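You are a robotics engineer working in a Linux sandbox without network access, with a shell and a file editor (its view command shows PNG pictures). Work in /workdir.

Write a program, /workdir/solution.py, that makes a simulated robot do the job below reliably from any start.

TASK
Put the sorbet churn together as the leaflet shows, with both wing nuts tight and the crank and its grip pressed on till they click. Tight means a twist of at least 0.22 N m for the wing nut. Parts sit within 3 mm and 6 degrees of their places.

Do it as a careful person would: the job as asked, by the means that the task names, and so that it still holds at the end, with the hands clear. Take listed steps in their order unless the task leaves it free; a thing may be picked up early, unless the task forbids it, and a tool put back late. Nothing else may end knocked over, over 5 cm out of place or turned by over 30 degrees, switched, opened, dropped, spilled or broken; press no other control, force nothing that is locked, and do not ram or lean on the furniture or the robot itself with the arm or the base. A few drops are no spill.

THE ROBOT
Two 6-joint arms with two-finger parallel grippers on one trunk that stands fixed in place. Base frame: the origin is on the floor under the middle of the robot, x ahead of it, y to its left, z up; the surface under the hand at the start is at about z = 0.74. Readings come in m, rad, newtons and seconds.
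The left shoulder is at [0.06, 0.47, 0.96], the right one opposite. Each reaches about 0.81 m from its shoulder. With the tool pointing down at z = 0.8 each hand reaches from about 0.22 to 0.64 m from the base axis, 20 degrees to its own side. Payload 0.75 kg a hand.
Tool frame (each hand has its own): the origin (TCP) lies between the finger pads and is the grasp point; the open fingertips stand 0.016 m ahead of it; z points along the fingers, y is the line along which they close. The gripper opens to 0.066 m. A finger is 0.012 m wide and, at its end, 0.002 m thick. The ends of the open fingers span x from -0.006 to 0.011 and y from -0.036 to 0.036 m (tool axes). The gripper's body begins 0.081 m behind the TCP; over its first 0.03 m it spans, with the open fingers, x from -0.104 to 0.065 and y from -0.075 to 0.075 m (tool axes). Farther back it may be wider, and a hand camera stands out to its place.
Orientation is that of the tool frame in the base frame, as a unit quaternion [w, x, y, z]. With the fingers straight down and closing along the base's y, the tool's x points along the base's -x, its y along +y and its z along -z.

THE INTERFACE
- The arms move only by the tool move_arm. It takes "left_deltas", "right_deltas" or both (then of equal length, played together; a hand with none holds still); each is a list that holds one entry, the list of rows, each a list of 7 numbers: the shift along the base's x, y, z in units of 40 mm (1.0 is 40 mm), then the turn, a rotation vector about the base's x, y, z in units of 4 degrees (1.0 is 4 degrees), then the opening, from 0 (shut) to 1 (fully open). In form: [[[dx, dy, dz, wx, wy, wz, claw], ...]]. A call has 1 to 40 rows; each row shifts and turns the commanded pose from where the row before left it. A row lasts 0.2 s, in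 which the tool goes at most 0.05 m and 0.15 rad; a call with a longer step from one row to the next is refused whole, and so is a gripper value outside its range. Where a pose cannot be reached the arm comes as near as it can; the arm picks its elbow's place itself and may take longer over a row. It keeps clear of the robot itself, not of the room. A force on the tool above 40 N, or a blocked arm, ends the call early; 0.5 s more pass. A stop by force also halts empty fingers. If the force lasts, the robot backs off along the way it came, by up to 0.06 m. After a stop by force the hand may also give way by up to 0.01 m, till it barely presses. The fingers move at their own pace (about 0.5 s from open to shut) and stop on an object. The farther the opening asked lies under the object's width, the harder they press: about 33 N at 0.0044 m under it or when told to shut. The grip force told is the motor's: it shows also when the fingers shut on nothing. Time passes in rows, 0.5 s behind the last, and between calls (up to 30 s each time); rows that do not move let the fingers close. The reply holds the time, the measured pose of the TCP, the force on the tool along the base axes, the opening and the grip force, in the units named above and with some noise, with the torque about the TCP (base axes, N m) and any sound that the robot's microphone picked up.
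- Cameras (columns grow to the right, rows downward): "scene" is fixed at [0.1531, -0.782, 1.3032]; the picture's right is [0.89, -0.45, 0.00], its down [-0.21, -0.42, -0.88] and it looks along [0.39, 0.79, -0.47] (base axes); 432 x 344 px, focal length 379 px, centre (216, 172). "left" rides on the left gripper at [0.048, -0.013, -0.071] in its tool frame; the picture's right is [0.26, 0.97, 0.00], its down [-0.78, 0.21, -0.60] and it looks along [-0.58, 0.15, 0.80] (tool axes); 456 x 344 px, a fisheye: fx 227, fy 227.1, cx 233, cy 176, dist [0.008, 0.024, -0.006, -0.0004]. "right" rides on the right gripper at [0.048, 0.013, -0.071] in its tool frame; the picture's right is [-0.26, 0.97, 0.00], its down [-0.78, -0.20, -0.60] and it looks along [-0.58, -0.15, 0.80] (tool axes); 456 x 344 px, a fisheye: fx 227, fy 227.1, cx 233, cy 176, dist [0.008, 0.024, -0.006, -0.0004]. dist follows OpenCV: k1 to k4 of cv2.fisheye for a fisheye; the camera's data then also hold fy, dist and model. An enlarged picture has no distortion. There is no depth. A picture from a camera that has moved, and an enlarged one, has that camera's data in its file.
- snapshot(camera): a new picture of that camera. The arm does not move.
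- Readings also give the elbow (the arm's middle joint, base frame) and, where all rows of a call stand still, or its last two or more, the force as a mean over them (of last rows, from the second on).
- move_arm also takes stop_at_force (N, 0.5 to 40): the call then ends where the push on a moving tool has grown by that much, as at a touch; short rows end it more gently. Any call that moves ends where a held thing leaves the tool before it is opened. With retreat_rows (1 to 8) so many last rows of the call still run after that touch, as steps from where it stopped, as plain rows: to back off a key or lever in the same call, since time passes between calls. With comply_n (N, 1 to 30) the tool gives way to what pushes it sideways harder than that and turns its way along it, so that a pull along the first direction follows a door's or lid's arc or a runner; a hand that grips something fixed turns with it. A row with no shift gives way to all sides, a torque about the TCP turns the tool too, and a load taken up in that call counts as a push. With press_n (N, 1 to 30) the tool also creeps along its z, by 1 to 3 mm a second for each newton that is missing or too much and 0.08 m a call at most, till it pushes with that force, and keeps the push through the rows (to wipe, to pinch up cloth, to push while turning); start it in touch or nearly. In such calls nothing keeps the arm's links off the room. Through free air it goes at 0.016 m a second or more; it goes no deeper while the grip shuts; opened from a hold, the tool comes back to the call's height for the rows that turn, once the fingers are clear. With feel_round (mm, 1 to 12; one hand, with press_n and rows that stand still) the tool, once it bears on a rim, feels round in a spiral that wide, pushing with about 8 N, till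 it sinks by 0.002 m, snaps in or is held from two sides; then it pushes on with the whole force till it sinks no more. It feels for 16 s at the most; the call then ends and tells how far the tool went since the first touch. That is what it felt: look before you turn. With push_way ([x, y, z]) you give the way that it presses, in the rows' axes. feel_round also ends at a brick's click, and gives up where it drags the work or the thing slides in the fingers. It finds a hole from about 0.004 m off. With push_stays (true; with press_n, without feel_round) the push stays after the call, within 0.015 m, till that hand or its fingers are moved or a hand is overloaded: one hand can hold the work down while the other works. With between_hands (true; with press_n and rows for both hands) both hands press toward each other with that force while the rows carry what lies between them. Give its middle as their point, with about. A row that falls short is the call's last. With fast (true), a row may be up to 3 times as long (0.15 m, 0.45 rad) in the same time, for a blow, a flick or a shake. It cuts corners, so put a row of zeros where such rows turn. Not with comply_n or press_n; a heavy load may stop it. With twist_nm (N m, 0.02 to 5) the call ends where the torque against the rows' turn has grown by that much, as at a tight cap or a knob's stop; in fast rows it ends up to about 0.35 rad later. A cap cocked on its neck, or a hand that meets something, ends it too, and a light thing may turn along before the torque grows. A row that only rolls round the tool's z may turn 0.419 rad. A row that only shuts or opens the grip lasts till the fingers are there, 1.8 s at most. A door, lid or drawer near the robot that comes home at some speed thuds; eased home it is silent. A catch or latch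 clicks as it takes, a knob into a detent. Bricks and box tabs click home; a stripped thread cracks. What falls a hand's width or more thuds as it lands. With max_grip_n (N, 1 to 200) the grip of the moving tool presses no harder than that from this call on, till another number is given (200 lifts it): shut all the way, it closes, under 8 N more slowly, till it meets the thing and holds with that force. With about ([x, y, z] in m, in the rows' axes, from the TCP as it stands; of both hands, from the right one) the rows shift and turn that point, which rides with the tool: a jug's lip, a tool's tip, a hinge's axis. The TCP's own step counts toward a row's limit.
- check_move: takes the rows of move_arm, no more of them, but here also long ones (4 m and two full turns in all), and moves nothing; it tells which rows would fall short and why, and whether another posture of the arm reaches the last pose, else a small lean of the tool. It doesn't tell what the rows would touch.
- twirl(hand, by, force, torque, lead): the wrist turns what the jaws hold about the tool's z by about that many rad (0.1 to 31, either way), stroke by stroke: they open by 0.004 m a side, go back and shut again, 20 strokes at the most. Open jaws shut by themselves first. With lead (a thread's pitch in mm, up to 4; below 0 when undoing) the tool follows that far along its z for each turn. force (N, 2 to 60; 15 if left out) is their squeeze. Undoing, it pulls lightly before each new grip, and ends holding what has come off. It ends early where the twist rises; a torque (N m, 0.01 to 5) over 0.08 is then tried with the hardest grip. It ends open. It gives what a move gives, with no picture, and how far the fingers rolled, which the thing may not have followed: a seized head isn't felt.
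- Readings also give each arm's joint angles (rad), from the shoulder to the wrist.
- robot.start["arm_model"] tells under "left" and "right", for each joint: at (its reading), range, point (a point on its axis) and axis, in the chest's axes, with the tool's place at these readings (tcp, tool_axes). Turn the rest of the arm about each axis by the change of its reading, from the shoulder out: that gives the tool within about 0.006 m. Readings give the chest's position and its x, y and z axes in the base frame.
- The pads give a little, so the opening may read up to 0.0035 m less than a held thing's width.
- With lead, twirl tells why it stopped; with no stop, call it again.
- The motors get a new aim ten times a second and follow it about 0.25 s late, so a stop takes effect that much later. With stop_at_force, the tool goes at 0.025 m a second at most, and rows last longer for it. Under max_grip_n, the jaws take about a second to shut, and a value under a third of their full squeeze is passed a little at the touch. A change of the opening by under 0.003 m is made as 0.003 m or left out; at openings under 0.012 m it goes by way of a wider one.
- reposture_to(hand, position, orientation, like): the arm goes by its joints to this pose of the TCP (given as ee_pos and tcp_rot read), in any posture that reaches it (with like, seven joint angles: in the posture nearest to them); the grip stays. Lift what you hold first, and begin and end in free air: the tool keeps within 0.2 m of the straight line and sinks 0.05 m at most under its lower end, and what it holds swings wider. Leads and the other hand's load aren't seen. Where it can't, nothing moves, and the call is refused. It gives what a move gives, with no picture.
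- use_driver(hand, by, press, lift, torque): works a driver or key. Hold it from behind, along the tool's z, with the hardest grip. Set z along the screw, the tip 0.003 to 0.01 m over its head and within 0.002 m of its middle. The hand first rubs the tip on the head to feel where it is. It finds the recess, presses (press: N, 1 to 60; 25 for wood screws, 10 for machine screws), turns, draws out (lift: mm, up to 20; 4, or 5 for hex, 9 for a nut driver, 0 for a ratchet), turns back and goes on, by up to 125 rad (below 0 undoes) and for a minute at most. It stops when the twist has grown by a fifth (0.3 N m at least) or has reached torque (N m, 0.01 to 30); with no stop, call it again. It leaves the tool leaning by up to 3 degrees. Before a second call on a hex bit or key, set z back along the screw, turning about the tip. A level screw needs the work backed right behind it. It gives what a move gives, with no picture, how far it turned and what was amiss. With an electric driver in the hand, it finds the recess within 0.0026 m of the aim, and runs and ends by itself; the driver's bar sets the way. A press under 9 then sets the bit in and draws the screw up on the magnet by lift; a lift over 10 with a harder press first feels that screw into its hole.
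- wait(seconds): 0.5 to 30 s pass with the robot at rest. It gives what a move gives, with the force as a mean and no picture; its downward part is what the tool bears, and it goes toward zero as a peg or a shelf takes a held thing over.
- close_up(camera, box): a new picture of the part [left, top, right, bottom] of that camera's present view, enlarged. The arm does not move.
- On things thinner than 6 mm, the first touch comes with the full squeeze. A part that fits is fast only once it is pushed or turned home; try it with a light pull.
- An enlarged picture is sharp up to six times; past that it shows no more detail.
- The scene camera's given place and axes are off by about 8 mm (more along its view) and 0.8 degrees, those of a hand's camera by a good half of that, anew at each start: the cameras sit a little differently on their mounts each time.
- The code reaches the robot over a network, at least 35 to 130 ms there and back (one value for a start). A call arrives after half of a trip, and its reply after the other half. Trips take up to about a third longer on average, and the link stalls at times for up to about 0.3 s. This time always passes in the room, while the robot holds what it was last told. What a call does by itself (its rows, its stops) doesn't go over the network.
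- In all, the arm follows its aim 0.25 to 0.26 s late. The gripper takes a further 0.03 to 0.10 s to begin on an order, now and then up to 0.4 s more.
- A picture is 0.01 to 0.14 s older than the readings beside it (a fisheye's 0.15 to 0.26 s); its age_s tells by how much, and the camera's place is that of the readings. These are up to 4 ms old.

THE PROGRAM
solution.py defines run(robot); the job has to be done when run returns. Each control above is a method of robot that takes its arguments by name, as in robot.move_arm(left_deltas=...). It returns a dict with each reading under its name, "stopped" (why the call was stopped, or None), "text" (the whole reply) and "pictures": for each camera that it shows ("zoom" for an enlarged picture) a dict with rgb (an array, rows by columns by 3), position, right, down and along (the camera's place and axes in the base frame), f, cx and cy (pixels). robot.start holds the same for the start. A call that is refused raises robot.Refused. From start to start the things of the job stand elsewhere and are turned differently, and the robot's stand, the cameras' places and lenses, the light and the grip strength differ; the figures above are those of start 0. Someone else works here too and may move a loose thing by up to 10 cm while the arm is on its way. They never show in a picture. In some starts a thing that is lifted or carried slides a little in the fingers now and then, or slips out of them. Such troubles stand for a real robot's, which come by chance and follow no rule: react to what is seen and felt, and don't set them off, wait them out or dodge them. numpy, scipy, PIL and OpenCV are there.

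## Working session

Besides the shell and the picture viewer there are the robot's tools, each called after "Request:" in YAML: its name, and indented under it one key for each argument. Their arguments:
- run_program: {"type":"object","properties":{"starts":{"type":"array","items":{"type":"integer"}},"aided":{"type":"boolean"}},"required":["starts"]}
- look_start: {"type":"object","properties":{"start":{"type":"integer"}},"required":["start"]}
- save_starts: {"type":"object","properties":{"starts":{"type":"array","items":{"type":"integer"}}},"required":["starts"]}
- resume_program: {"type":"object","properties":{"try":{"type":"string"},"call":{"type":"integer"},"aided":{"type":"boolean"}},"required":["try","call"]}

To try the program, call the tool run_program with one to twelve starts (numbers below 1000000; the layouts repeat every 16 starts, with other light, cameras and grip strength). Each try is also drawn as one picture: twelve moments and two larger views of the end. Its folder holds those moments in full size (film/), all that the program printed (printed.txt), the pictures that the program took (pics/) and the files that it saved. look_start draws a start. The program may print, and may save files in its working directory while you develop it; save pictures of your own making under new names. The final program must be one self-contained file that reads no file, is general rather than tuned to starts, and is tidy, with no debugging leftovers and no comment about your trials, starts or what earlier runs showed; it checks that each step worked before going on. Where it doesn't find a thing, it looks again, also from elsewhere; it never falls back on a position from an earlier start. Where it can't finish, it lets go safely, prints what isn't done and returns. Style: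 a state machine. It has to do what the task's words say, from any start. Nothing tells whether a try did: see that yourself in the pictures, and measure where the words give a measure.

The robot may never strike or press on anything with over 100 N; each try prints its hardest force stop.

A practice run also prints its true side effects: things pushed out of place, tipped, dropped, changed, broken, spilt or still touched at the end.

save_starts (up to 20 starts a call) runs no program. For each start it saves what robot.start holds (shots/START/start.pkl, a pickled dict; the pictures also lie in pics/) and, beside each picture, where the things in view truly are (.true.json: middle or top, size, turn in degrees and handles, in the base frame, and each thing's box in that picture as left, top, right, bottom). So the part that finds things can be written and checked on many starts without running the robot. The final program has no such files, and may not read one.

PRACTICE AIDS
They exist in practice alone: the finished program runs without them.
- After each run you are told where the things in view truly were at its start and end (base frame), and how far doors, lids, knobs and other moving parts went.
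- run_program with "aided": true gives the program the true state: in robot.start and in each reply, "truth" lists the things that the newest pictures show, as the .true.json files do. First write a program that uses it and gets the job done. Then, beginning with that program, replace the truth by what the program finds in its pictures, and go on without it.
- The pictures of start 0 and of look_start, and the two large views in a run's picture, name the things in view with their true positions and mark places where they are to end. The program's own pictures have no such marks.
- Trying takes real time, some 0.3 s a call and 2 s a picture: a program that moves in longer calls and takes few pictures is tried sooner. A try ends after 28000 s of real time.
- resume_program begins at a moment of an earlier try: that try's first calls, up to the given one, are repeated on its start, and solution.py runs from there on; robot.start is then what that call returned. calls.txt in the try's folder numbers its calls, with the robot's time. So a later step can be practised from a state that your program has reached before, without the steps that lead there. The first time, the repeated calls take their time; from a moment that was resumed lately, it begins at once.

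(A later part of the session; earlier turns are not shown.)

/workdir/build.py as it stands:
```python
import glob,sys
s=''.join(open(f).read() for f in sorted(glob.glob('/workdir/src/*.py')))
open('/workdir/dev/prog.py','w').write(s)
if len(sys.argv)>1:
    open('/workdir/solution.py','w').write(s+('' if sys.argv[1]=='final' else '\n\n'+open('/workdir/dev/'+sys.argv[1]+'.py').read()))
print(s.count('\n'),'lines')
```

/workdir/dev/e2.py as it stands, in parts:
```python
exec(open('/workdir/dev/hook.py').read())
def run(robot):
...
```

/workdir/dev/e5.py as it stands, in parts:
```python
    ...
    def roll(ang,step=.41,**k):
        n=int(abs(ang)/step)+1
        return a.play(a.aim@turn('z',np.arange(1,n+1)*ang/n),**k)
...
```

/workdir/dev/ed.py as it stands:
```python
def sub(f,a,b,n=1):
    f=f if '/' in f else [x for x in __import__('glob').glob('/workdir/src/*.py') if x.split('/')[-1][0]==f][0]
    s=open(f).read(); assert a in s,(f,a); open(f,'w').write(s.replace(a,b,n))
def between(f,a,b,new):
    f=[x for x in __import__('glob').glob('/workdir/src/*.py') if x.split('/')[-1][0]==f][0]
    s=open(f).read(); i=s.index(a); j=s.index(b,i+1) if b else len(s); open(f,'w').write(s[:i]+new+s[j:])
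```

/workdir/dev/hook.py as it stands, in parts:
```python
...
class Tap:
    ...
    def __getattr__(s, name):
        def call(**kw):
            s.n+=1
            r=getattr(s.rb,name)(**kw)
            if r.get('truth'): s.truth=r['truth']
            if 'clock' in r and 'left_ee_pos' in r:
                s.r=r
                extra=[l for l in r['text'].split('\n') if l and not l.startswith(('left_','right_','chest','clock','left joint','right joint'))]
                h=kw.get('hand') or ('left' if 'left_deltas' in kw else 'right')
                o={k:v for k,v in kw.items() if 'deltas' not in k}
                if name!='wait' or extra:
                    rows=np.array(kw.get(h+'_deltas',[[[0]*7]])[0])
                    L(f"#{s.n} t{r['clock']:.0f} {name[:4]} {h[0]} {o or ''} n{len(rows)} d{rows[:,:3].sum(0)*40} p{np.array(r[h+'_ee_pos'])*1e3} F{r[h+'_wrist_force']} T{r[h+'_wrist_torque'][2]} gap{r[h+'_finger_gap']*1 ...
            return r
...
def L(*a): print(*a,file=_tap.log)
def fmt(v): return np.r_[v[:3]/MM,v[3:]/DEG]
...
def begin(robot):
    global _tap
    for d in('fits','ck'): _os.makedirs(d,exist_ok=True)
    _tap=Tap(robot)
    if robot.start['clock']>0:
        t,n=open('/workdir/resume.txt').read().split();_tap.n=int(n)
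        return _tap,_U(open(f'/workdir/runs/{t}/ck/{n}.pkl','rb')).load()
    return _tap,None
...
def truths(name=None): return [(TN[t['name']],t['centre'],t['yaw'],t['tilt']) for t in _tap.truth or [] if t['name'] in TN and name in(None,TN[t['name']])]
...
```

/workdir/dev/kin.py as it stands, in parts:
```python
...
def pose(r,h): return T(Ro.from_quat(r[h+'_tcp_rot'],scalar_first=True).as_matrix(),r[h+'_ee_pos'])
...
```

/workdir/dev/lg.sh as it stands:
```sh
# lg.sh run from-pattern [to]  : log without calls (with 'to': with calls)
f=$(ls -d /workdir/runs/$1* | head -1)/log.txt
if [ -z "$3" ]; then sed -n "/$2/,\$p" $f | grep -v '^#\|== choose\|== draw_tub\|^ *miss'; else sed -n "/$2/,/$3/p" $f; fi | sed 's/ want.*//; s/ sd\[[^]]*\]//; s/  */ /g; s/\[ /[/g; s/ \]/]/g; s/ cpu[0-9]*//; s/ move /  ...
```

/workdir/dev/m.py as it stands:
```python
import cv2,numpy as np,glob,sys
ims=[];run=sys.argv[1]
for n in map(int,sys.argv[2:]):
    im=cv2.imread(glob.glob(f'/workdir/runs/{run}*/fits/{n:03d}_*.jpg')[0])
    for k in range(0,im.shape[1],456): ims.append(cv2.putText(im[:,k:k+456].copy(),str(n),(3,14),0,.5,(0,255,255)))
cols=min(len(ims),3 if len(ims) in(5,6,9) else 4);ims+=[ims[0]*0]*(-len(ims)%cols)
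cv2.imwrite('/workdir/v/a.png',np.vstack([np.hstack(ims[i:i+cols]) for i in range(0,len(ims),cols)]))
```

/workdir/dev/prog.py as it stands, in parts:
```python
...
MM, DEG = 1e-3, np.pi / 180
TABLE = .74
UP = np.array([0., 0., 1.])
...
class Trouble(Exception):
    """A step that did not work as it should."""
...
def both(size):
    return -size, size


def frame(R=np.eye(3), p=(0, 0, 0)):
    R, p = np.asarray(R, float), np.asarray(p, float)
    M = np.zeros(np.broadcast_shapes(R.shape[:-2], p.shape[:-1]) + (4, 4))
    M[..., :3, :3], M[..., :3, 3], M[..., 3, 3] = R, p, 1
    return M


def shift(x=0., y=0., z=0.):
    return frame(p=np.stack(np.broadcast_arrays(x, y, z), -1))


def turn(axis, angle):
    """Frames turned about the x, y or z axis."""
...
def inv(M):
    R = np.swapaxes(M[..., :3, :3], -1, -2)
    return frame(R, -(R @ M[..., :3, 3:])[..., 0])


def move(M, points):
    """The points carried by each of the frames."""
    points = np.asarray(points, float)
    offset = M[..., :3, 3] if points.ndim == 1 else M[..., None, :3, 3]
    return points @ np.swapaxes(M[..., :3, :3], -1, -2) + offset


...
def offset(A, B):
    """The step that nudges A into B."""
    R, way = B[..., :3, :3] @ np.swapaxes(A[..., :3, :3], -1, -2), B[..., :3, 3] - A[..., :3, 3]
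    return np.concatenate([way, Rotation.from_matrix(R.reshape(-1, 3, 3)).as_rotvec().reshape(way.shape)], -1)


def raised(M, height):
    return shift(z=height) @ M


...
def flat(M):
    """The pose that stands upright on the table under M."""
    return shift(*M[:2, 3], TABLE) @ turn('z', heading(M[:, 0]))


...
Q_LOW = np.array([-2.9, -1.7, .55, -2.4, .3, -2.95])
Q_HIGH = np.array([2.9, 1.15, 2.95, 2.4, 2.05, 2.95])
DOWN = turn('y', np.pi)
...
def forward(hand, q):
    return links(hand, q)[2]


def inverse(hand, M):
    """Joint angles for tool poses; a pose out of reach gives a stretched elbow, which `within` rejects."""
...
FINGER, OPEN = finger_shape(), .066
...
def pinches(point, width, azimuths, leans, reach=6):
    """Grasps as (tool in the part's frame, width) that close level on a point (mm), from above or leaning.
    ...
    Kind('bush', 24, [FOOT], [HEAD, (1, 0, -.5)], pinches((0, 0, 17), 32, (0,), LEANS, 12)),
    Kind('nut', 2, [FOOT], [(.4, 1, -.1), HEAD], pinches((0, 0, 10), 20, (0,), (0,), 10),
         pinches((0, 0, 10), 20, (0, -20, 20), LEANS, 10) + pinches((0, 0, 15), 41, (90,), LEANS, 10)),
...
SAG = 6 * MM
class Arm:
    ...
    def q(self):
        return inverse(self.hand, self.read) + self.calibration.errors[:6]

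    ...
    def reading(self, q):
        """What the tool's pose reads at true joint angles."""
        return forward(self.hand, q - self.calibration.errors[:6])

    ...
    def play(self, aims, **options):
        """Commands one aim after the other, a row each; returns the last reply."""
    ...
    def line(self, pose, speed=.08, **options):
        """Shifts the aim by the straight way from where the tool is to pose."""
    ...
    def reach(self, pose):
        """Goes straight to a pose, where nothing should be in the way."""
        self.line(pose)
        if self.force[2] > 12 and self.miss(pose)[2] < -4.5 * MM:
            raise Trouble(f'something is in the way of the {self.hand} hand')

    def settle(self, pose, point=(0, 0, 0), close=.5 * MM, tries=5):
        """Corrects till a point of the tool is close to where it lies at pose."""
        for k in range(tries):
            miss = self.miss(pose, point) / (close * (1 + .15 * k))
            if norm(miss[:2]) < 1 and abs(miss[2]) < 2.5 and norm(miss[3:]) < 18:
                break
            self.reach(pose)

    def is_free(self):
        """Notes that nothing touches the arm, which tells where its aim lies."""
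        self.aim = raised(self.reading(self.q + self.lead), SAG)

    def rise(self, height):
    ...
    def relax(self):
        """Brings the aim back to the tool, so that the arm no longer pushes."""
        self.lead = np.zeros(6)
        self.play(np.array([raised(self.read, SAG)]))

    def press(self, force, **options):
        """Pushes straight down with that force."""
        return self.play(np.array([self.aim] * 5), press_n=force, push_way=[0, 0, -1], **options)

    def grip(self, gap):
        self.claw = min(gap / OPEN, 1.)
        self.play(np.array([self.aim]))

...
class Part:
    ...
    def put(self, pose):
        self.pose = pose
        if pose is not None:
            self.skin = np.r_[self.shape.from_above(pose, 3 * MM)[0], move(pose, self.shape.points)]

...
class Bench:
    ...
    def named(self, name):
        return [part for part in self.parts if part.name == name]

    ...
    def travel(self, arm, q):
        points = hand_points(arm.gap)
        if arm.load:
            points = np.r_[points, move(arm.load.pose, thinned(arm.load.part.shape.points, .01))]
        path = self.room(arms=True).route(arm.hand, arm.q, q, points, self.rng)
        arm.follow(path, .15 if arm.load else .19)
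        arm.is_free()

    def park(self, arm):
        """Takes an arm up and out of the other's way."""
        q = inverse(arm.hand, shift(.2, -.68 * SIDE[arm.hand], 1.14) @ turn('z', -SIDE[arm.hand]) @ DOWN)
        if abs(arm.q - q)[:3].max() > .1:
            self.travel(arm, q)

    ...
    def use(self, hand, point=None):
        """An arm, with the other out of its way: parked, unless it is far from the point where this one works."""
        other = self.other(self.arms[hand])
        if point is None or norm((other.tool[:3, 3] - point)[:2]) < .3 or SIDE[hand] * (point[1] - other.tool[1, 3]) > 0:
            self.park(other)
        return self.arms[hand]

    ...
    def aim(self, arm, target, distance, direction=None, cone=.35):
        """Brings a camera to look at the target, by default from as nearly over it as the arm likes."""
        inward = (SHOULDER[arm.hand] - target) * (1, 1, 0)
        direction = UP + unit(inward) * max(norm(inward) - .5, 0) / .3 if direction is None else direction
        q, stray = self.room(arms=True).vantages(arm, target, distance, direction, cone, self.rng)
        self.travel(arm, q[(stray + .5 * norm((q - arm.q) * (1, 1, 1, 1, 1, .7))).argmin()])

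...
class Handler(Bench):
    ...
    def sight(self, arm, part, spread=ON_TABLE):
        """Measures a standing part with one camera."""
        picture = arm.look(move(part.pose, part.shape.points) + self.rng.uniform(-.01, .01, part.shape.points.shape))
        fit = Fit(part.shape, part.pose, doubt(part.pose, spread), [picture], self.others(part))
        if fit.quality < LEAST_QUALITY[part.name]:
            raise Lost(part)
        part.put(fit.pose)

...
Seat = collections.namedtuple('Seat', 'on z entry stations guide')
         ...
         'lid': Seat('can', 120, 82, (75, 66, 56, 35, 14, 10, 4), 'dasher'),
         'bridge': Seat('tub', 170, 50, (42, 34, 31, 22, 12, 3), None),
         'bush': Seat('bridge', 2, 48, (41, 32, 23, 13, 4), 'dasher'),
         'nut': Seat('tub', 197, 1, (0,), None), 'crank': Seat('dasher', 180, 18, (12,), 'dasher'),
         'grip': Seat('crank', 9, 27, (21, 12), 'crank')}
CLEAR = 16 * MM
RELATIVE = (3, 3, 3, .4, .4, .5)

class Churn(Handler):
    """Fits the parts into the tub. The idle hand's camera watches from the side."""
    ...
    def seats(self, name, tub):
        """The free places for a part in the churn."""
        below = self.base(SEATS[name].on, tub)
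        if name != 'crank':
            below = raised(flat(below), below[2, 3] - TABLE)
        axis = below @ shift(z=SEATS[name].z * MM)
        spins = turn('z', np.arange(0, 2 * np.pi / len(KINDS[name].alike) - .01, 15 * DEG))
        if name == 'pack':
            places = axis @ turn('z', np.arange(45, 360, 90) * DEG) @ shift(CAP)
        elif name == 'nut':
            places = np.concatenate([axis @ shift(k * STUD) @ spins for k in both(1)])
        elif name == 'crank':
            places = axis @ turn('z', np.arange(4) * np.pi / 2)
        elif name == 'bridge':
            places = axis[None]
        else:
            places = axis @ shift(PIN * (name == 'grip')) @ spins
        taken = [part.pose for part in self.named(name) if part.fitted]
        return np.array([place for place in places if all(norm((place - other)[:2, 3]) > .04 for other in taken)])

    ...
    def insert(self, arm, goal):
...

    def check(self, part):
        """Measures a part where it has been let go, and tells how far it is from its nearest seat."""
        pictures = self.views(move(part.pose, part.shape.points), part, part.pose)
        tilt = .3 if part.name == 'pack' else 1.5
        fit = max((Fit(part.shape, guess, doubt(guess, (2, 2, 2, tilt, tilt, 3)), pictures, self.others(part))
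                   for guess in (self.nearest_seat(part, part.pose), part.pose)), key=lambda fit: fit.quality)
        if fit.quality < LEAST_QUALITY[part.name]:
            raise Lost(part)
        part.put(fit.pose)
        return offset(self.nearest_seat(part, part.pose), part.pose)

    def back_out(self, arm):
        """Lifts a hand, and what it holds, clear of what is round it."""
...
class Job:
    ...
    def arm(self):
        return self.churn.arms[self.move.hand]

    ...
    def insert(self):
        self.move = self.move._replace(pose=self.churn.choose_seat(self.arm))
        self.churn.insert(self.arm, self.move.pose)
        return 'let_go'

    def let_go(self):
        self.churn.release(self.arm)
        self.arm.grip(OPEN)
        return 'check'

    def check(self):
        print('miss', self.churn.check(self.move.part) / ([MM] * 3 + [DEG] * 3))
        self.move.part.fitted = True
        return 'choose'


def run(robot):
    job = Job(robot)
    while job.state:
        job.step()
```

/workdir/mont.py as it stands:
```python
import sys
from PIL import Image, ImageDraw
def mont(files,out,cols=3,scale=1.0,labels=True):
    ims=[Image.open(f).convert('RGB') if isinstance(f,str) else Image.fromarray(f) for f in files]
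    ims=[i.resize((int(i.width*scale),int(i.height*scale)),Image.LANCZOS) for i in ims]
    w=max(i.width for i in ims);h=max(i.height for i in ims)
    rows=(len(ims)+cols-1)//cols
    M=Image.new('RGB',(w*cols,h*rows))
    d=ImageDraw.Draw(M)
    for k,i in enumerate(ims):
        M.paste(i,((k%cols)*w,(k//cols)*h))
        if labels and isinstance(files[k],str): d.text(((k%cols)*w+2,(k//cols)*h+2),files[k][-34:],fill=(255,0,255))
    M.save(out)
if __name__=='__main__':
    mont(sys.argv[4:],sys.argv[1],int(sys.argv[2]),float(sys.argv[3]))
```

```bash
cd /workdir && W=420 sh dev/lg.sh 031_start2 '== insert' '== let_go' | grep '^#' | head -22 | cut -c1-330; echo; W=480 sh dev/lg.sh 031_start2 '== pick nut' XXX | tail -n +14; cd runs/031_start2; python3 ../../mont.py ../../v/a.png 4 .7 [0-9]*_*.png
```

```text
#567 t732 r n18 d[8 -247 154] p[346.5 -371.2 1104.2] F[11.1 -1.0 0.5] T-0.26 gap66.0 
#568 t736 l n18 d[-97.8 -378.8 179.6] p[368.1 -88.8 988.3] F[-9.1 21.9 -7.9] T-0.09 gap35.5 
#573 t740 l n1 d[-7.4 4.2 17.3] p[363.6 -85.6 987.7] F[10.8 -27.0 -1.0] T0.08 gap35.5  miss[-1.9 -1.2 0.9 -0.2 0.1 0]
#574 t741 l n1 d[-1.4 -2 3.8] p[361.3 -86.3 988.5] F[0.8 -0.8 -9.2] T-0.13 gap35.5  miss[0.4 -0.5 0.1 0 -0.1 -0]
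#578 t744 l n1 d[0.7 -0.1 -31.4] p[360.7 -86.3 982.6] F[-3.9 10.5 -2.2] T-0.09 gap35.5  miss[1 -0.4 0.6 0.1 0.2 0.2]
#579 t745 l n1 d[2.8 -0.4 3.5] p[361.1 -87.1 982] F[-9.1 22.4 -6.9] T-0.1 gap35.5  miss[0.5 0.4 1.2 -0.4 0 0.2]
#580 t745 l n1 d[0.4 1.4 11.3] p[361.6 -88.1 982.8] F[6.9 -17.3 1.2] T0.08 gap35.5  miss[0.1 1.4 0.4 0.1 -0.2 -0.3]
#581 t746 l n1 d[-0.7 3.2 17.5] p[362.7 -86.5 991.6] F[11.3 -27.9 -1.0] T0.05 gap35.5  miss[-1.1 -0.2 -8.4 0.6 0.2 0.2]
#582 t747 l n1 d[-3.9 -2.7 -31.3] p[360.4 -85.9 985.2] F[0.9 -2.1 2.9] T0.09 gap35.5  miss[1.3 -0.8 -2 0.4 0.2 0.1]
#583 t748 l n1 d[4 1.1 -16.2] p[362.3 -84.9 967.9] F[0.0 -0.4 1.5] T0.11 gap35.5  miss[-0.6 -1.7 2.2 -0.4 0.1 -0.3]
#584 t749 l n1 d[-1.4 -1.9 -5.8] p[361.9 -86 960.8] F[0.4 -3.0 2.0] T0.11 gap35.5  miss[-0.1 -0.5 1.4 -0.1 0 -0.1]
#585 t750 l n1 d[-0.4 -0.6 -1.7] p[361 -86.3 960] F[0.3 -1.9 2.2] T0.09 gap35.5  miss[0.7 -0.2 -0.8 -0.1 -0.3 -0.1]
#586 t750 l n1 d[1.6 0.5 -9.6] p[361.7 -86.1 949.7] F[-0.4 -2.1 1.6] T0.05 gap35.5  miss[0.1 -0.3 0.5 0 0 0.1]
#587 t751 l n1 d[-0.6 -0.4 -9.5] p[361.8 -86.2 940.8] F[0.4 -1.3 2.4] T0.13 gap35.5  miss[0.1 -0.2 -0.6 0 0 0.2]
#588 t752 l n1 d[-0.9 -0.4 -9.6] p[361.6 -85.8 932.1] F[0.9 -2.4 3.7] T0.1 gap35.5  miss[0.3 -0.5 -0.9 0 0 0.2]
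#589 t753 l n1 d[0.3 -0.4 -3.9] p[362.2 -86.5 930.6] F[-0.8 1.6 4.4] T0.12 gap35.5  miss[-0.2 0.2 -2.4 0.2 0.3 0.2]
#608 t784 l n20 d[144.7 -511.3 -23.5] p[345.8 166.3 1122.2] F[-6.9 4.0 -2.8] T-0.18 gap65.5 
#609 t788 r n15 d[14 207.4 179.1] p[380.8 -97.3 1006.8] F[-9.5 -11.0 -3.8] T0.01 gap29.7 
#614 t792 r n1 d[-8.2 -5.7 7.7] p[375.4 -100 1005.1] F[14.2 16.1 3.1] T0.03 gap29.7  miss[0.5 -0.2 -1.8 0 0 -0]
#618 t796 r n1 d[2.2 -0.8 -6.6] p[376.9 -100.2 999] F[15.4 16.5 3.6] T0.05 gap29.7  miss[-0.5 0.3 -0.6 0.2 -0.5 -0.1]
#619 t797 r n1 d[-0.5 0.2 -0.6] p[376.4 -99.6 998.3] F[14.4 15.9 3.2] T0.02 gap29.7  miss[0 -0.4 0.1 0.1 0.2 -0]
#623 t800 r n1 d[3.8 1 -11.4] p[376.1 -98.9 996.4] F[-11.7 -13.3 -6.2] T0.0 gap29.7  miss[0.7 -0.8 1.4 0 -0.1 0.1]

#649 t836 r n6 d[-100.9 41.3 -98.1] p[283.5 -40.1 980.6] F[0.8 -0.2 2.5] T0.02 gap18.7 
 fit33 #651 whole q0.44 n363 d[-0.6 1.1 0.8 0.4 0.6 0.3] at[376.2 -95.6 740.6] y148.9
 fit34 #652 whole q0.41 n364 d[-3.6 5 0.8 0.6 0.8 0.1] at[373.2 -91.7 740.6] y148.7
 fit35 #652 nut q0.54 n273 d[-1.1 0.9 -3 0.2 -0.7 5.7] at[282.6 -38.9 953.5] y-130.6
#653 t841 r n5 d[-1.3 0.2 8.7] p[282 -40.9 976.4] F[9.9 17.7 2.0] T0.05 gap18.7  miss[-0.4 0.1 -1.6 0 0.2 -0.2]
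 fit36 #655 whole q0.42 n318 d[0.4 -0.1 0.4 0 0.2 0.5] at[377.2 -96.8 740.2] y149.1
 fit37 #656 whole q0.39 n486 d[-3.3 5.6 1.2 0.7 0.8 0] at[373.6 -91.1 741] y148.6
 fit38 #656 nut q0.54 n272 d[-0.2 -0.6 0.3 -0.3 0 0.1] at[281.5 -39.1 949.6] y-136.1
#657 t844 r n1 d[3 -0.6 -14.8] p[281.7 -40.9 969.6] F[5.1 9.2 2.6] T0.08 gap18.7  miss[0.2 0.6 -0.1 -0.1 0.1 0.5]
#658 t845 r n1 d[1.1 2.4 -0.3] p[282.7 -40.4 970.1] F[-8.5 -14.8 -5.4] T0.0 gap18.7  miss[-0.8 0.1 -0.6 -0.1 0.1 -0.1]
#659 t845 r n1 d[-3.7 0.1 -2.8] p[281.7 -39.9 968.1] F[-4.4 -10.4 -1.4] T0.01 gap18.7  miss[0.2 -0.4 1.4 0.1 0 -0]
#660 t846 r n1 d[1.8 -1.7 -6.5] p[281.6 -39.8 964.2] F[1.2 3.7 4.2] T0.0 gap18.7  miss[0.3 -0.5 -0.6 0.1 0 -0]
 in q6 -2.71 tool [1 -0.1 24.1] [('nut' [0.283 -0.039 0.95] 43.0 1)]
#662 t848 r {'press_n': 3 'push_way': [0 0 -1]} n5 d[0 0 0] p[280.5 -39.5 956.5] F[-0.1 1.7 6.9] T0.02 gap18.7 
 pressed q6 -2.71 tool [-0.1 0.2 16.4] [('nut' [0.282 -0.039 0.942] 44.0 0)]
#664 t851 r {'press_n': 3 'push_way': [0 0 -1]} n13 d[0 0 0] p[281.2 -38.4 953.9] F[6.1 9.8 9.2] T0.04 gap17.7 
 rolled q6 2.57 tool [0.5 1.2 13.6] [('nut' [0.282 -0.039 0.941] 116.0 0)]
#666 t852 r n1 d[-0.2 2.1 -1.8] p[281.3 -38.4 953.9] F[1.7 4.2 9.3] T0.02 gap17.7 
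#667 t853 r n1 d[0 0 0] p[281.7 -37.5 953] F[1.2 3.8 4.6] T0.01 gap49.8 
 open q6 2.56 tool [1 2.1 12.6] [('nut' [0.282 -0.039 0.941] 116.0 0)]
#669 t856 r n8 d[0 0 0] p[282.6 -39.3 949] F[1.0 0.8 2.1] T-0.01 gap49.8 
 back q6 -0.55 tool [2 0.3 8.8] [('nut' [0.282 -0.039 0.941] 116.0 0)]
#671 t857 r n1 d[0 0 0] p[281.1 -38.6 948.9] F[-3.0 -5.0 -0.2] T-0.11 gap17.7 
#672 t860 r {'twist_nm': 0.2} n8 d[0 0 0] p[281.6 -38.5 948.3] F[5.6 10.6 8.0] T0.06 gap18.0 
 stroke q6 2.55 tool [0.9 1 7.9] [('nut' [0.282 -0.039 0.941] -64.0 0)]
#674 t862 r n1 d[0 0 0] p[281.3 -39 945.4] F[6.7 9.6 2.7] T0.06 gap49.8 
#675 t864 r n8 d[0 0 0] p[282.5 -39.9 947.8] F[-3.1 -3.5 -0.8] T-0.03 gap49.8 
#676 t873 twir r {'hand': 'right' 'by': 3.1 'lead': 1.25 'torque': 0.25} n1 d[0 0 0] p[281.1 -37 947.2] F[-5.7 -11.5 -2.5] T0.0 gap29.0 ['fingers rolled: 3.107' 'strokes: 2']
 twirl3.1 q6 2.54 tool [0.4 2.6 6.9] [('nut' [0.282 -0.038 0.94] 119.0 0)]
#678 t913 twir r {'hand': 'right' 'by': 10 'lead': 1.25 'torque': 0.25} n1 d[0 0 0] p[281.4 -39.5 947.9] F[4.1 4.7 2.8] T0.05 gap19.5 ['fingers rolled: 2.409' 'strokes: 4' 'stopped: the arm has no room for the strokes']
 twirl10 q6 2.69 tool [0.8 0.1 7.7] [('nut' [0.282 -0.038 0.94] 84.0 0)]
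```

View /workdir/v/a.png

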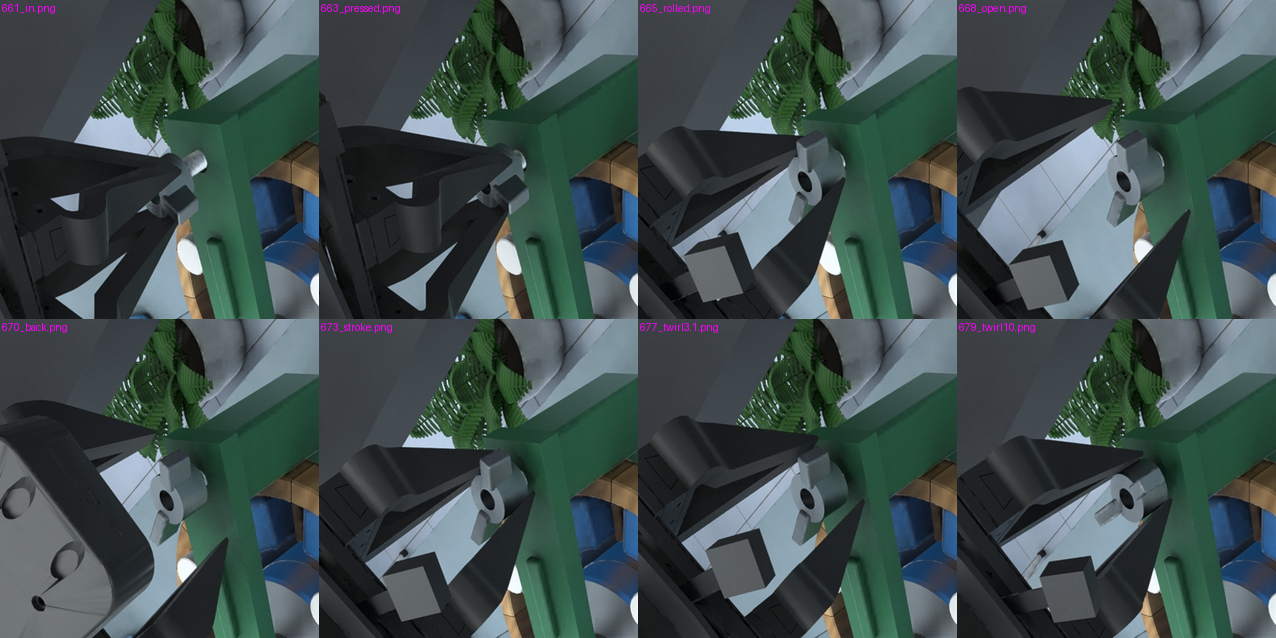

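```bash
cd /workdir && ls pics | head -30; ls runs | head -12; ls runs/00[1-3]*/pics | head -40
```

```text
002_start1
003_start0
004_start0
005_start0
006_start0
007_start13
007_start15
007_start5
007_start7
008_start13
008_start15
008_start5
runs/002_start1/pics:
000_left.json
000_left.png
000_right.json
000_right.png
000_scene.json
000_scene.png

runs/003_start0/pics:
000_left.json
000_left.png
000_right.json
000_right.png
000_scene.json
000_scene.png
001_zoom.json
001_zoom.png
002_zoom.json
002_zoom.png
003_zoom.json
003_zoom.png
004_zoom.json
004_zoom.png
005_zoom.json
005_zoom.png
006_zoom.json
006_zoom.png
007_zoom.json
007_zoom.png
008_zoom.json
008_zoom.png
009_zoom.json
009_zoom.png
010_zoom.json
010_zoom.png
011_zoom.json
011_zoom.png
012_zoom.json
012_zoom.png
013_zoom.json
```

```bash
cd /workdir && python3 mont.py v/a.png 7 .3 runs/003_start0/pics/*zoom.png runs/00[4]*/pics/*zoom.png 2>&1 | tail -1; ls runs/003_start0/pics/*zoom.png runs/004*/pics/*zoom.png | wc -l
```

```text
16
```

View /workdir/v/a.png

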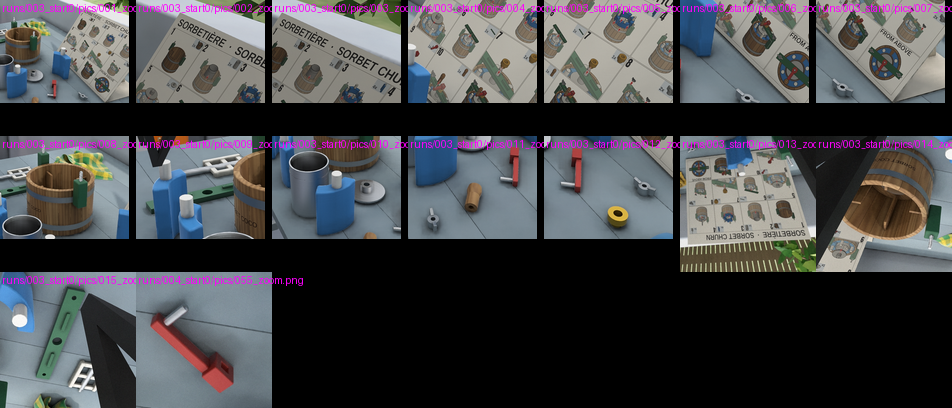

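```bash
cd /workdir && python3 - <<'E'
import cv2,numpy as np
a=cv2.imread('runs/003_start0/pics/013_zoom.png')[::-1,::-1];print(a.shape)
a=cv2.resize(a[60:400,0:456],None,fx=2.4,fy=2.4,interpolation=cv2.INTER_CUBIC)
cv2.imwrite('v/a.png',np.uint8(255*(a/255)**.7))
E
```

```text
(456, 456, 3)
```

View /workdir/v/a.png

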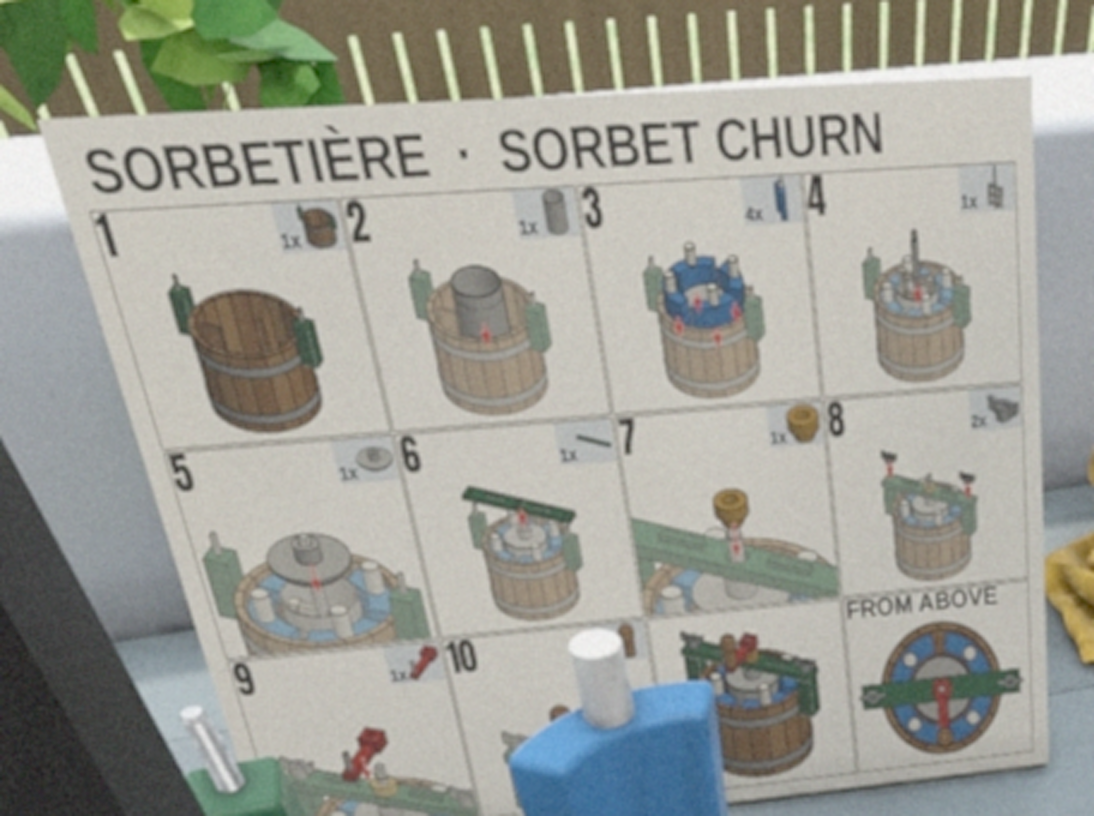

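```bash
cd /workdir && python3 - <<'E'
exec(open('dev/ed.py').read())
sub('d',"""    def grip(self, gap):""","""    def roll(self, angle, step=.41, **options):
        \"\"\"Turns the wrist alone, by `step` rad a row at the most.\"\"\"
        rows = int(abs(angle) / step) + 1
        return self.play(self.aim @ turn('z', np.linspace(0, angle, rows + 1)[1:]), **options)

    def grip(self, gap):""")
sub('b',"pinches((0, 0, 10), 20, (0,), (0,), 10),","pinches((0, 0, 11), 20, (0,), (0,), 10),")
sub('h',"'bridge': Seat('tub', 170, 50, (42, 34, 31, 22, 12, 3), None)","'bridge': Seat('tub', 172, 48, (40, 32, 29, 20, 10, 3), None)")
sub('h',"'nut': Seat('tub', 197, 1, (0,), None), 'crank': Seat('dasher', 180, 18, (12,), 'dasher'),","'nut': Seat('bridge', 12, 14, (16, 11), None), 'crank': Seat('dasher', 181, 17, (19, 11), 'dasher'),")
sub('h',"'grip': Seat('crank', 9, 27, (21, 12), 'crank')}","'grip': Seat('crank', 9, 27, (29, 21, 14), 'crank')}")
sub('h',"places = axis @ turn('z', np.arange(4) * np.pi / 2)","places = axis @ turn('z', both(np.pi / 2))")
sub('h',"""    def check(self, part):""","""    def start_nut(self, arm):
        \"\"\"Presses the held nut on its thread, turns it in and lets go.\"\"\"
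        load = arm.load
        arm.press(3)
        arm.roll(min(Q_HIGH[5] - arm.q[5], np.pi), .3, press_n=3, push_way=[0, 0, -1], twist_nm=.15)
        load.part.put(arm.tool @ load.pose)
        arm.load = None
        arm.grip(WING_ROOM)
        arm.is_free()

    def stroke(self, arm, nut, angle, step, twist):
        \"\"\"Takes a nut on its stud anew, turns it on and lets go. Tells whether the twist came to that much.\"\"\"
        self.sight(arm, nut, (1.5, 1.5, 2, .5, .5, 15))
        tools = raised(flat(nut.pose), nut.pose[2, 3] - TABLE) @ nut.kind.alike @ nut.kind.grasps[0]
        rolls = inverse(arm.hand, tools)[:, 5]
        k = np.where(rolls > Q_LOW[5], rolls, np.inf).argmin()
        arm.roll(rolls[k] - arm.q[5])
        arm.settle(tools[k], close=1.3 * MM)
        hold = inv(arm.tool) @ nut.pose
        arm.grip(0)
        reply = arm.roll(min(Q_HIGH[5] - arm.q[5], angle), step, twist_nm=twist)
        nut.put(arm.tool @ hold)
        arm.grip(WING_ROOM)
        return bool(reply['stopped'])

    def screw(self, arm, nut):
        \"\"\"Runs a nut down, stroke by stroke, and tightens it.\"\"\"
        for _ in range(20):
            if self.stroke(arm, nut, 6, .3, .12) and self.stroke(arm, nut, 1.2, .03, .3):
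                return
        raise Trouble('the nut does not get tight')

    def check(self, part):""")
sub('h',"CLEAR = 16 * MM\n","CLEAR, WING_ROOM = 16 * MM, 52 * MM\n")
sub('i',"""        self.churn.insert(self.arm, self.move.pose)
        return 'let_go'
""","""        self.churn.insert(self.arm, self.move.pose)
        return {'nut': 'screw', 'crank': 'click', 'grip': 'click'}.get(self.move.part.name, 'let_go')

    def screw(self):
        self.churn.start_nut(self.arm)
        self.churn.screw(self.arm, self.move.part)
        self.churn.back_out(self.arm)
        return 'check'

    def click(self):
        for force in (8, 14, 20, 26):
            reply = self.arm.press(force)
            if 'click' in reply['text']:
                break
        self.arm.relax()
        return 'let_go'
""")
E
cat > dev/cfg.py <<'E'
def stop(job): return sum(job.mishaps.values())>3
def prep(job):
    job.mishaps=collections.Counter();p=job.churn.named('bridge')[0];p.put(flat(p.pose))
    for a in job.churn.arms.values(): a.slop=np.ones(6);a.spread=OPEN
    s0=Churn.stroke
    def stroke(s,arm,nut,*a):
        r=s0(s,arm,nut,*a);L('   truth',[t[1:] for t in truths('nut') if t[1][2]>.8]);return r
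    Churn.stroke=stroke
def after(job,robot):
    b=job.churn;a=b.use('right');nut=[n for n in b.named('nut') if n.fitted][0]
    a.claw=WING_ROOM/OPEN;t=nut.pose@nut.kind.grasps[0];b.travel(a,inverse('right',raised(t,.04)));a.reach(raised(t,.015));a.reach(t)
    b.stroke(a,nut,.01,.03,.3);a.grip(0)
    for k in range(22): a.roll(.04 if k<10 else .1)
    a.grip(WING_ROOM);b.sight(a,nut);L(truths('nut'))
E
python3 - <<'E'
s=open('/workdir/dev/hook.py').read()
s=s.replace("""T{r[h+'_wrist_torque'][2]} gap""","""T{r[h+'_wrist_torque'][2]} q{r[h+'_joint angles'][-1]:.2f} gap""")
open('/workdir/dev/hook.py','w').write(s)
E
python3 -c "
import pickle;print(list(pickle.load(open('/workdir/shots/2/start.pkl','rb')).keys()))"
python3 build.py e2; echo "025_start2 555" > resume.txt
```

```text
['stopped', 'text', 'clock', 'left_ee_pos', 'left_tcp_rot', 'left_wrist_force', 'left_wrist_torque', 'left_finger_gap', 'left_gripper_force', 'left_joint angles', 'left_elbow', 'right_ee_pos', 'right_tcp_rot', 'right_wrist_force', 'right_wrist_torque', 'right_finger_gap', 'right_gripper_force', 'right_joint angles', 'right_elbow', 'chest position', 'chest axes', 'pictures', 'arm_model']
1968 lines
```

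Request:
resume_program:
  try: "025_start2"
  call: 555
  aided: true

```text
start 2: the program ran to its end; ended at 1333 s after 432 calls; force stops 0; side effects: none; picture: runs/032_start2/film.png
truly, at the start (base frame, m): churn tub middle [0.518, 0.066, 0.839], turned -89.0 degrees; churn can middle [0.293, -0.095, 0.804], turned -162.0 degrees; cold pack middle [0.462, -0.13, 0.814], turned 93.0 degrees; cold pack middle [0.297, 0.035, 0.814], turned -94.0 degrees; cold pack middle [0.299, -0.192, 0.814], turned -5.0 degrees; cold pack middle [0.325, 0.171, 0.814], turned 135.0 degrees; dasher middle [0.511, 0.398, 0.747], turned -78.0 degrees; can lid middle [0.563, -0.179, 0.755], turned -173.0 degrees; churn bridge middle [0.482, 0.287, 0.749], turned -177.0 degrees; brass bush middle [0.361, -0.305, 0.751], turned -2.0 degrees; wing nut middle [0.487, -0.384, 0.751], turned -166.0 degrees; wing nut middle [0.551, -0.277, 0.751], turned 4.0 degrees; crank middle [0.477, -0.333, 0.751], turned 179.0 degrees; crank grip middle [0.618, -0.351, 0.754], turned -83.0 degrees
truly, at the end (base frame, m): churn tub middle [0.376, -0.097, 0.839], turned -32.0 degrees; churn can middle [0.376, -0.097, 0.822], turned -163.0 degrees; cold pack middle [0.439, -0.084, 0.832], turned 103.0 degrees; cold pack middle [0.315, -0.11, 0.832], turned -78.0 degrees; cold pack middle [0.392, -0.156, 0.832], turned 14.0 degrees; cold pack middle [0.364, -0.035, 0.832], turned -170.0 degrees; dasher middle [0.376, -0.098, 0.861], turned -167.0 degrees; can lid middle [0.375, -0.098, 0.893], turned 124.0 degrees; churn bridge middle [0.376, -0.098, 0.921], turned 148.0 degrees; brass bush middle [0.376, -0.098, 0.925], turned -6.0 degrees; wing nut middle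 [0.281, -0.037, 0.935], turned -134.0 degrees; wing nut middle [0.551, -0.277, 0.751], turned 4.0 degrees; crank middle [0.477, -0.333, 0.751], turned 179.0 degrees; crank grip middle [0.618, -0.351, 0.754], turned -83.0 degrees; sorbet churn leaflet middle [0.786, -0.185, 0.873], turned -96.0 degrees; folded blue t-shirt middle [0.431, -0.555, 0.771], turned -89.0 degrees
miss [-0.   0.1 -0.7 -0.6 -0.1 -0.1]
miss [ 0.4 -0.5  0.3 -0.2 -0.3  0.1]
screw: the nut is not where it was
recover: the nut is not to be found
CRASH choose TypeError("'NoneType' object is not subscriptable") [('choose', 1902), ('plan', 1650), ('lift', 1639)]
CRASH after IndexError('list index out of range')
```

```bash
cd /workdir && W=400 sh dev/lg.sh 032_start2 '== screw' '== recover' | sed "s/'push_way': \[0 0 -1\]//; s/ d\[0 0 0\]//; s/(the readings are from.*//" | grep -v 'n1 p.*gap5\|n1 d' | cut -c1-300 | awk 'NR<22 || NR>62'
```

```text
== screw #680
#681 t859 r {'press_n': 3 } n5 p[279.6 -40.9 955.9] F[6.1 12.3 9.4] T0.05 q-0.01 gap19.0 
#682 t862 r {'press_n': 3  'twist_nm': 0.15} n10 p[280.5 -38.5 954.9] F[-3.7 -4.4 5.0] T0.05 q2.86 gap18.7 
 fit57 #685 nut q0.56 n250 d[-0.5 1 1.7 0.2 -0.2 1] at[281.1 -38.5 930.8] y-104.5
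#686 t867 r n8 p[279.4 -44.5 943.8] F[-3.1 -7.3 -0.6] T-0.02 q-0.29 gap51.7 
#687 t868 r n2 d[-1.6 6.1 21.5] p[279.1 -36.3 955.7] F[10.1 17.0 2.5] T-0.01 q-0.30 gap51.7  miss[1.3 -3.6 -0.6 0.1 -0.1 -0.5]
#689 t870 r n1 p[280 -39.7 954.9] F[5.0 13.2 0.7] T0.05 q-0.30 gap18.7 
#690 t872 r {'twist_nm': 0.12} n11 p[280 -39.9 954.4] F[7.4 13.3 0.3] T0.03 q2.86 gap18.7 
 truth [([0.281 -0.039 0.941] -106.0 0)]
 fit58 #693 nut q0.57 n248 d[-0.2 -0.2 0.6 -0.5 0.3 -0.1] at[281.5 -38.1 930.8] y74.1
#694 t877 r n8 p[281.8 -43.5 958] F[1.9 3.0 -0.5] T0.0 q-0.26 gap51.7 
#698 t880 r n1 p[279.6 -40.7 955.7] F[7.4 13.5 -0.5] T-0.01 q-0.27 gap18.7 
#699 t885 r {'twist_nm': 0.12} n11 p[280.2 -39.2 955.5] F[10.2 17.6 0.3] T0.05 q2.86 gap18.7 
 truth [([0.281 -0.04 0.941] 75.0 0)]
 fit59 #702 nut q0.56 n248 d[0 -0.1 -0.4 -0.1 0 0.7] at[281.1 -38.3 929.7] y-104.9
#703 t890 r n8 p[278.7 -43.2 961.2] F[-1.6 -1.5 -2.5] T-0.02 q-0.28 gap51.7 
#707 t894 r n1 p[279.9 -40.1 951.4] F[8.2 15.2 0.0] T-0.01 q-0.29 gap18.7 
#708 t898 r {'twist_nm': 0.12} n11 p[280 -39.4 950.8] F[11.7 18.8 0.3] T0.05 q2.87 gap18.7 
 truth [([0.281 -0.04 0.94] -106.0 0)]
 fit60 #711 nut q0.54 n249 d[0.4 -0.2 0 0 0.1 0.3] at[280.9 -38.6 929.3] y74.2
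#782 t1003 r n1 p[279.9 -38 945.3] F[0.3 1.6 -4.0] T-0.01 q-0.29 gap18.7 
#783 t1005 r {'twist_nm': 0.12} n11 p[278.7 -37.8 945.5] F[4.7 8.2 3.4] T-0.2 q0.57 gap17.5 ['stopped in row 5 (right hand): the torque grew by the amount asked; the commanded pose is now the measured one']
 truth [([0.281 -0.037 0.935] -134.0 0)]
 fit69 #786 nut q0.31 n253 d[-0.3 0.6 0.5 0 -0.1 2.4] at[279.2 -36.2 924.9] y28.1
== recover #786
```

```bash
cd /workdir && W=400 sh dev/lg.sh 032_start2 '== screw' '== recover' | grep 'fit\|twist\|truth' | tail -24 | cut -c1-140;  W=400 sh dev/lg.sh 032_start2 '^#773' '== recover' | cut -c1-170; python3 dev/m.py 032 57 66 68 69
```

```text
#725 t922 r {'twist_nm': 0.12} n11 d[0 0 0] p[279.9 -40.4 952.3] F[4.0 9.5 1.1] T0.03 q2.86 gap19.0 
 truth [([0.281 -0.04 0.939] -106.0 0)]
 fit62 #728 nut q0.53 n244 d[1.6 -1 -0.6 0.1 0 0.8] at[280.9 -38.8 927.7] y74.5
#734 t935 r {'twist_nm': 0.12} n11 d[0 0 0] p[280.2 -39.2 952.3] F[8.2 17.9 0.6] T0.05 q2.87 gap18.7 
 truth [([0.281 -0.04 0.938] 74.0 0)]
 fit63 #737 nut q0.54 n254 d[0.7 -0.1 0.6 -0.7 0.2 -0.2] at[281.3 -37.7 928] y-106.1
#742 t948 r {'twist_nm': 0.12} n11 d[0 0 0] p[279.6 -40.5 951.7] F[0.7 1.6 0.2] T0.03 q2.86 gap19.0 
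 truth [([0.281 -0.04 0.938] -105.0 0)]
 fit64 #745 nut q0.53 n246 d[1.9 -0.5 -1.2 0 0 0.9] at[280.6 -39.3 926.2] y75.0
#751 t960 r {'twist_nm': 0.12} n11 d[0 0 0] p[280.3 -39.4 950.3] F[4.8 10.6 2.5] T0.0 q2.86 gap19.0 
 truth [([0.281 -0.04 0.937] 74.0 0)]
 fit65 #754 nut q0.53 n250 d[-0.2 0.1 0.4 -0.6 0.1 0.2] at[281.1 -37.8 926.7] y-105.6
#758 t972 r {'twist_nm': 0.12} n11 d[0 0 0] p[279.2 -40.7 950] F[1.6 0.6 10.3] T0.0 q2.86 gap19.0 
 truth [([0.281 -0.039 0.936] -105.0 0)]
 fit66 #761 nut q0.54 n240 d[1.3 -0.3 0.4 -0.1 0.1 0.9] at[280.7 -38.8 925] y75.4
#766 t983 r {'twist_nm': 0.12} n11 d[0 0 0] p[279.9 -39.2 950.5] F[7.7 15.4 0.9] T0.05 q2.86 gap19.0 
 truth [([0.281 -0.039 0.936] 74.0 0)]
 fit67 #769 nut q0.52 n253 d[2 -0.3 1.2 -0.7 0.1 0.3] at[281.2 -36.6 926] y-106.2
#774 t995 r {'twist_nm': 0.12} n11 d[0 0 0] p[279.5 -39.4 946.8] F[6.5 12.2 0.8] T0.08 q2.86 gap19.0 
 truth [([0.281 -0.037 0.935] -106.0 0)]
 fit68 #777 nut q0.53 n240 d[1.6 0.4 -2.3 0.1 -0.1 1.1] at[280.9 -36.7 923.4] y75.0
#783 t1005 r {'twist_nm': 0.12} n11 d[0 0 0] p[278.7 -37.8 945.5] F[4.7 8.2 3.4] T-0.2 q0.57 gap17.5 ['stopped in row 5 (right hand): the to
 truth [([0.281 -0.037 0.935] -134.0 0)]
 fit69 #786 nut q0.31 n253 d[-0.3 0.6 0.5 0 -0.1 2.4] at[279.2 -36.2 924.9] y28.1

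#773 t990 r n1 d[0 0 0] p[280.5 -36.9 947.2] F[1.7 4.6 -0.1] T-0.02 q-0.27 gap18.7 
#774 t995 r {'twist_nm': 0.12} n11 d[0 0 0] p[279.5 -39.4 946.8] F[6.5 12.2 0.8] T0.08 q2.86 gap19.0 
#775 t996 r n1 d[0 0 0] p[280.7 -37.7 946.8] F[5.7 9.0 -2.0] T0.06 q2.87 gap52.0 
 truth [([0.281 -0.037 0.935] -106.0 0)]
 fit68 #777 nut q0.53 n240 d[1.6 0.4 -2.3 0.1 -0.1 1.1] at[280.9 -36.7 923.4] y75.0
#778 t1000 r n8 d[0 0 0] p[281.9 -37.2 955.1] F[1.6 2.1 1.0] T0.01 q-0.27 gap52.0 
#779 t1000 r n1 d[-3.5 -3.1 -19.2] p[278 -38.7 943.9] F[1.3 0.9 4.5] T-0.03 q-0.29 gap52.0  miss[2.3 0.6 3.8 0.8 -0.2 -0.5]
#780 t1001 r n1 d[3.1 1.1 11.2] p[280 -37.7 943.1] F[7.1 15.6 0.4] T0.02 q-0.29 gap52.0  miss[0.3 -0.4 4.6 0.2 -0.2 -0.2]
#781 t1002 r n1 d[1.5 1.3 7.7] p[279.9 -38.1 944.4] F[1.0 2.1 -7.5] T0.02 q-0.29 gap52.0  miss[0.4 0 3.3 0.2 -0.1 0]
#782 t1003 r n1 d[0 0 0] p[279.9 -38 945.3] F[0.3 1.6 -4.0] T-0.01 q-0.29 gap18.7 
#783 t1005 r {'twist_nm': 0.12} n11 d[0 0 0] p[278.7 -37.8 945.5] F[4.7 8.2 3.4] T-0.2 q0.57 gap17.5 ['stopped in row 5 (right hand): the torque grew by the amount asked;
#784 t1006 r n1 d[0 0 0] p[278.7 -37.8 945.4] F[-1.5 -4.8 -1.8] T0.0 q0.55 gap51.5 
 truth [([0.281 -0.037 0.935] -134.0 0)]
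 fit69 #786 nut q0.31 n253 d[-0.3 0.6 0.5 0 -0.1 2.4] at[279.2 -36.2 924.9] y28.1
== recover #786
```

View /workdir/v/a.png

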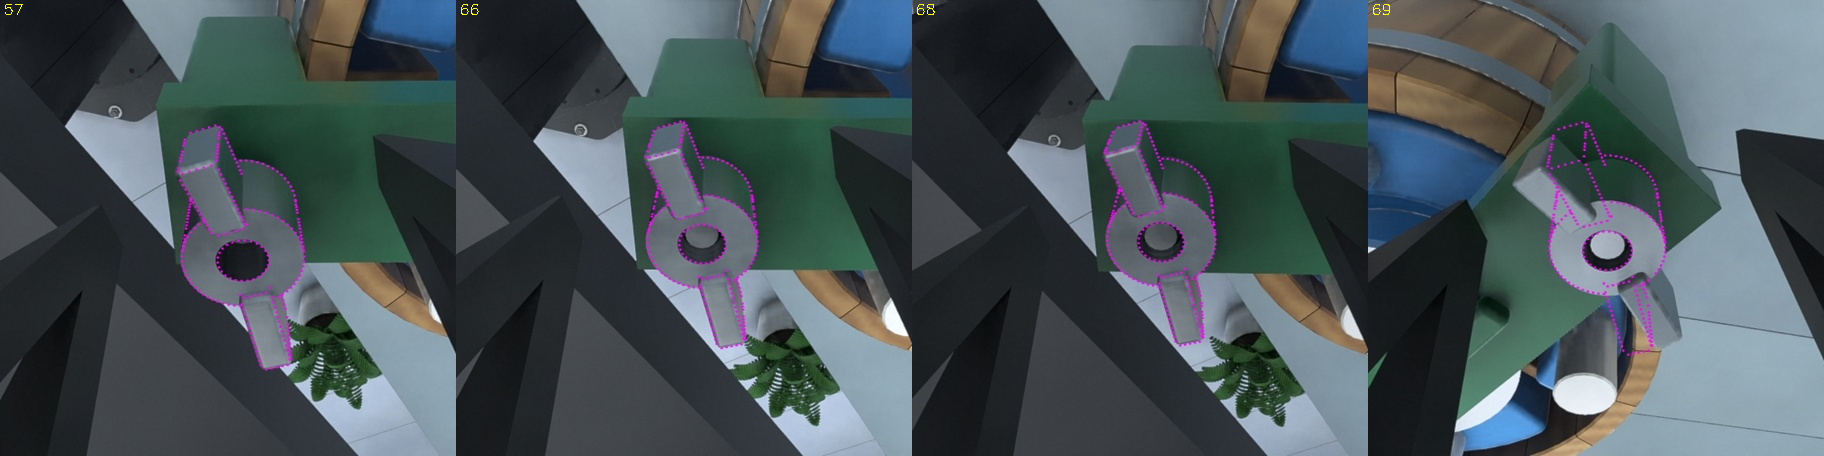

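```bash
cd /workdir && python3 - <<'E'
exec(open('dev/ed.py').read())
sub('d',"        self.aim = raised(self.reading(self.q + self.lead), SAG)\n","        self.aim = frame(self.aim[:3, :3], self.reading(self.q + self.lead)[:3, 3] + UP * SAG)\n")
E
cat > dev/e4.py <<'E'
exec(open('/workdir/dev/hook.py').read())
def run(robot):
    robot,job=begin(robot)
    b=Churn(robot);a=b.arms['right'];b.park(b.arms['left'])
    def rolls(tag):
        out=[]
        for k in range(4):
            p=a.tool;a.roll(np.pi*(-1)**k);out.append(((a.tool-p)[:3,3]/MM).round(1).tolist())
        print(tag,out,fmt(offset(a.read,a.aim)))
    def go(x,y,z):
        q=inverse('right',shift(x,y,z)@DOWN);q[5]=-.3;t=forward('right',q)
        b.travel(a,inverse('right',raised(t,.03)));a.reach(raised(t,.01));a.settle(t)
    go(.3,-.1,1.0);rolls('exact')
    for k in range(6): b.aim(a,np.array([.3+.05*k,-.5+.3*(k%2),.74]),.36)
    go(.3,-.1,1.0);rolls('later')
    r=a.line(raised(a.tool,.02),stop_at_force=.5);print(r['stopped']);go(.3,-.1,1.0);rolls('reset')
    go(.45,-.15,1.0);rolls('reset2')
E
python3 build.py e4
```

```text
1968 lines
```

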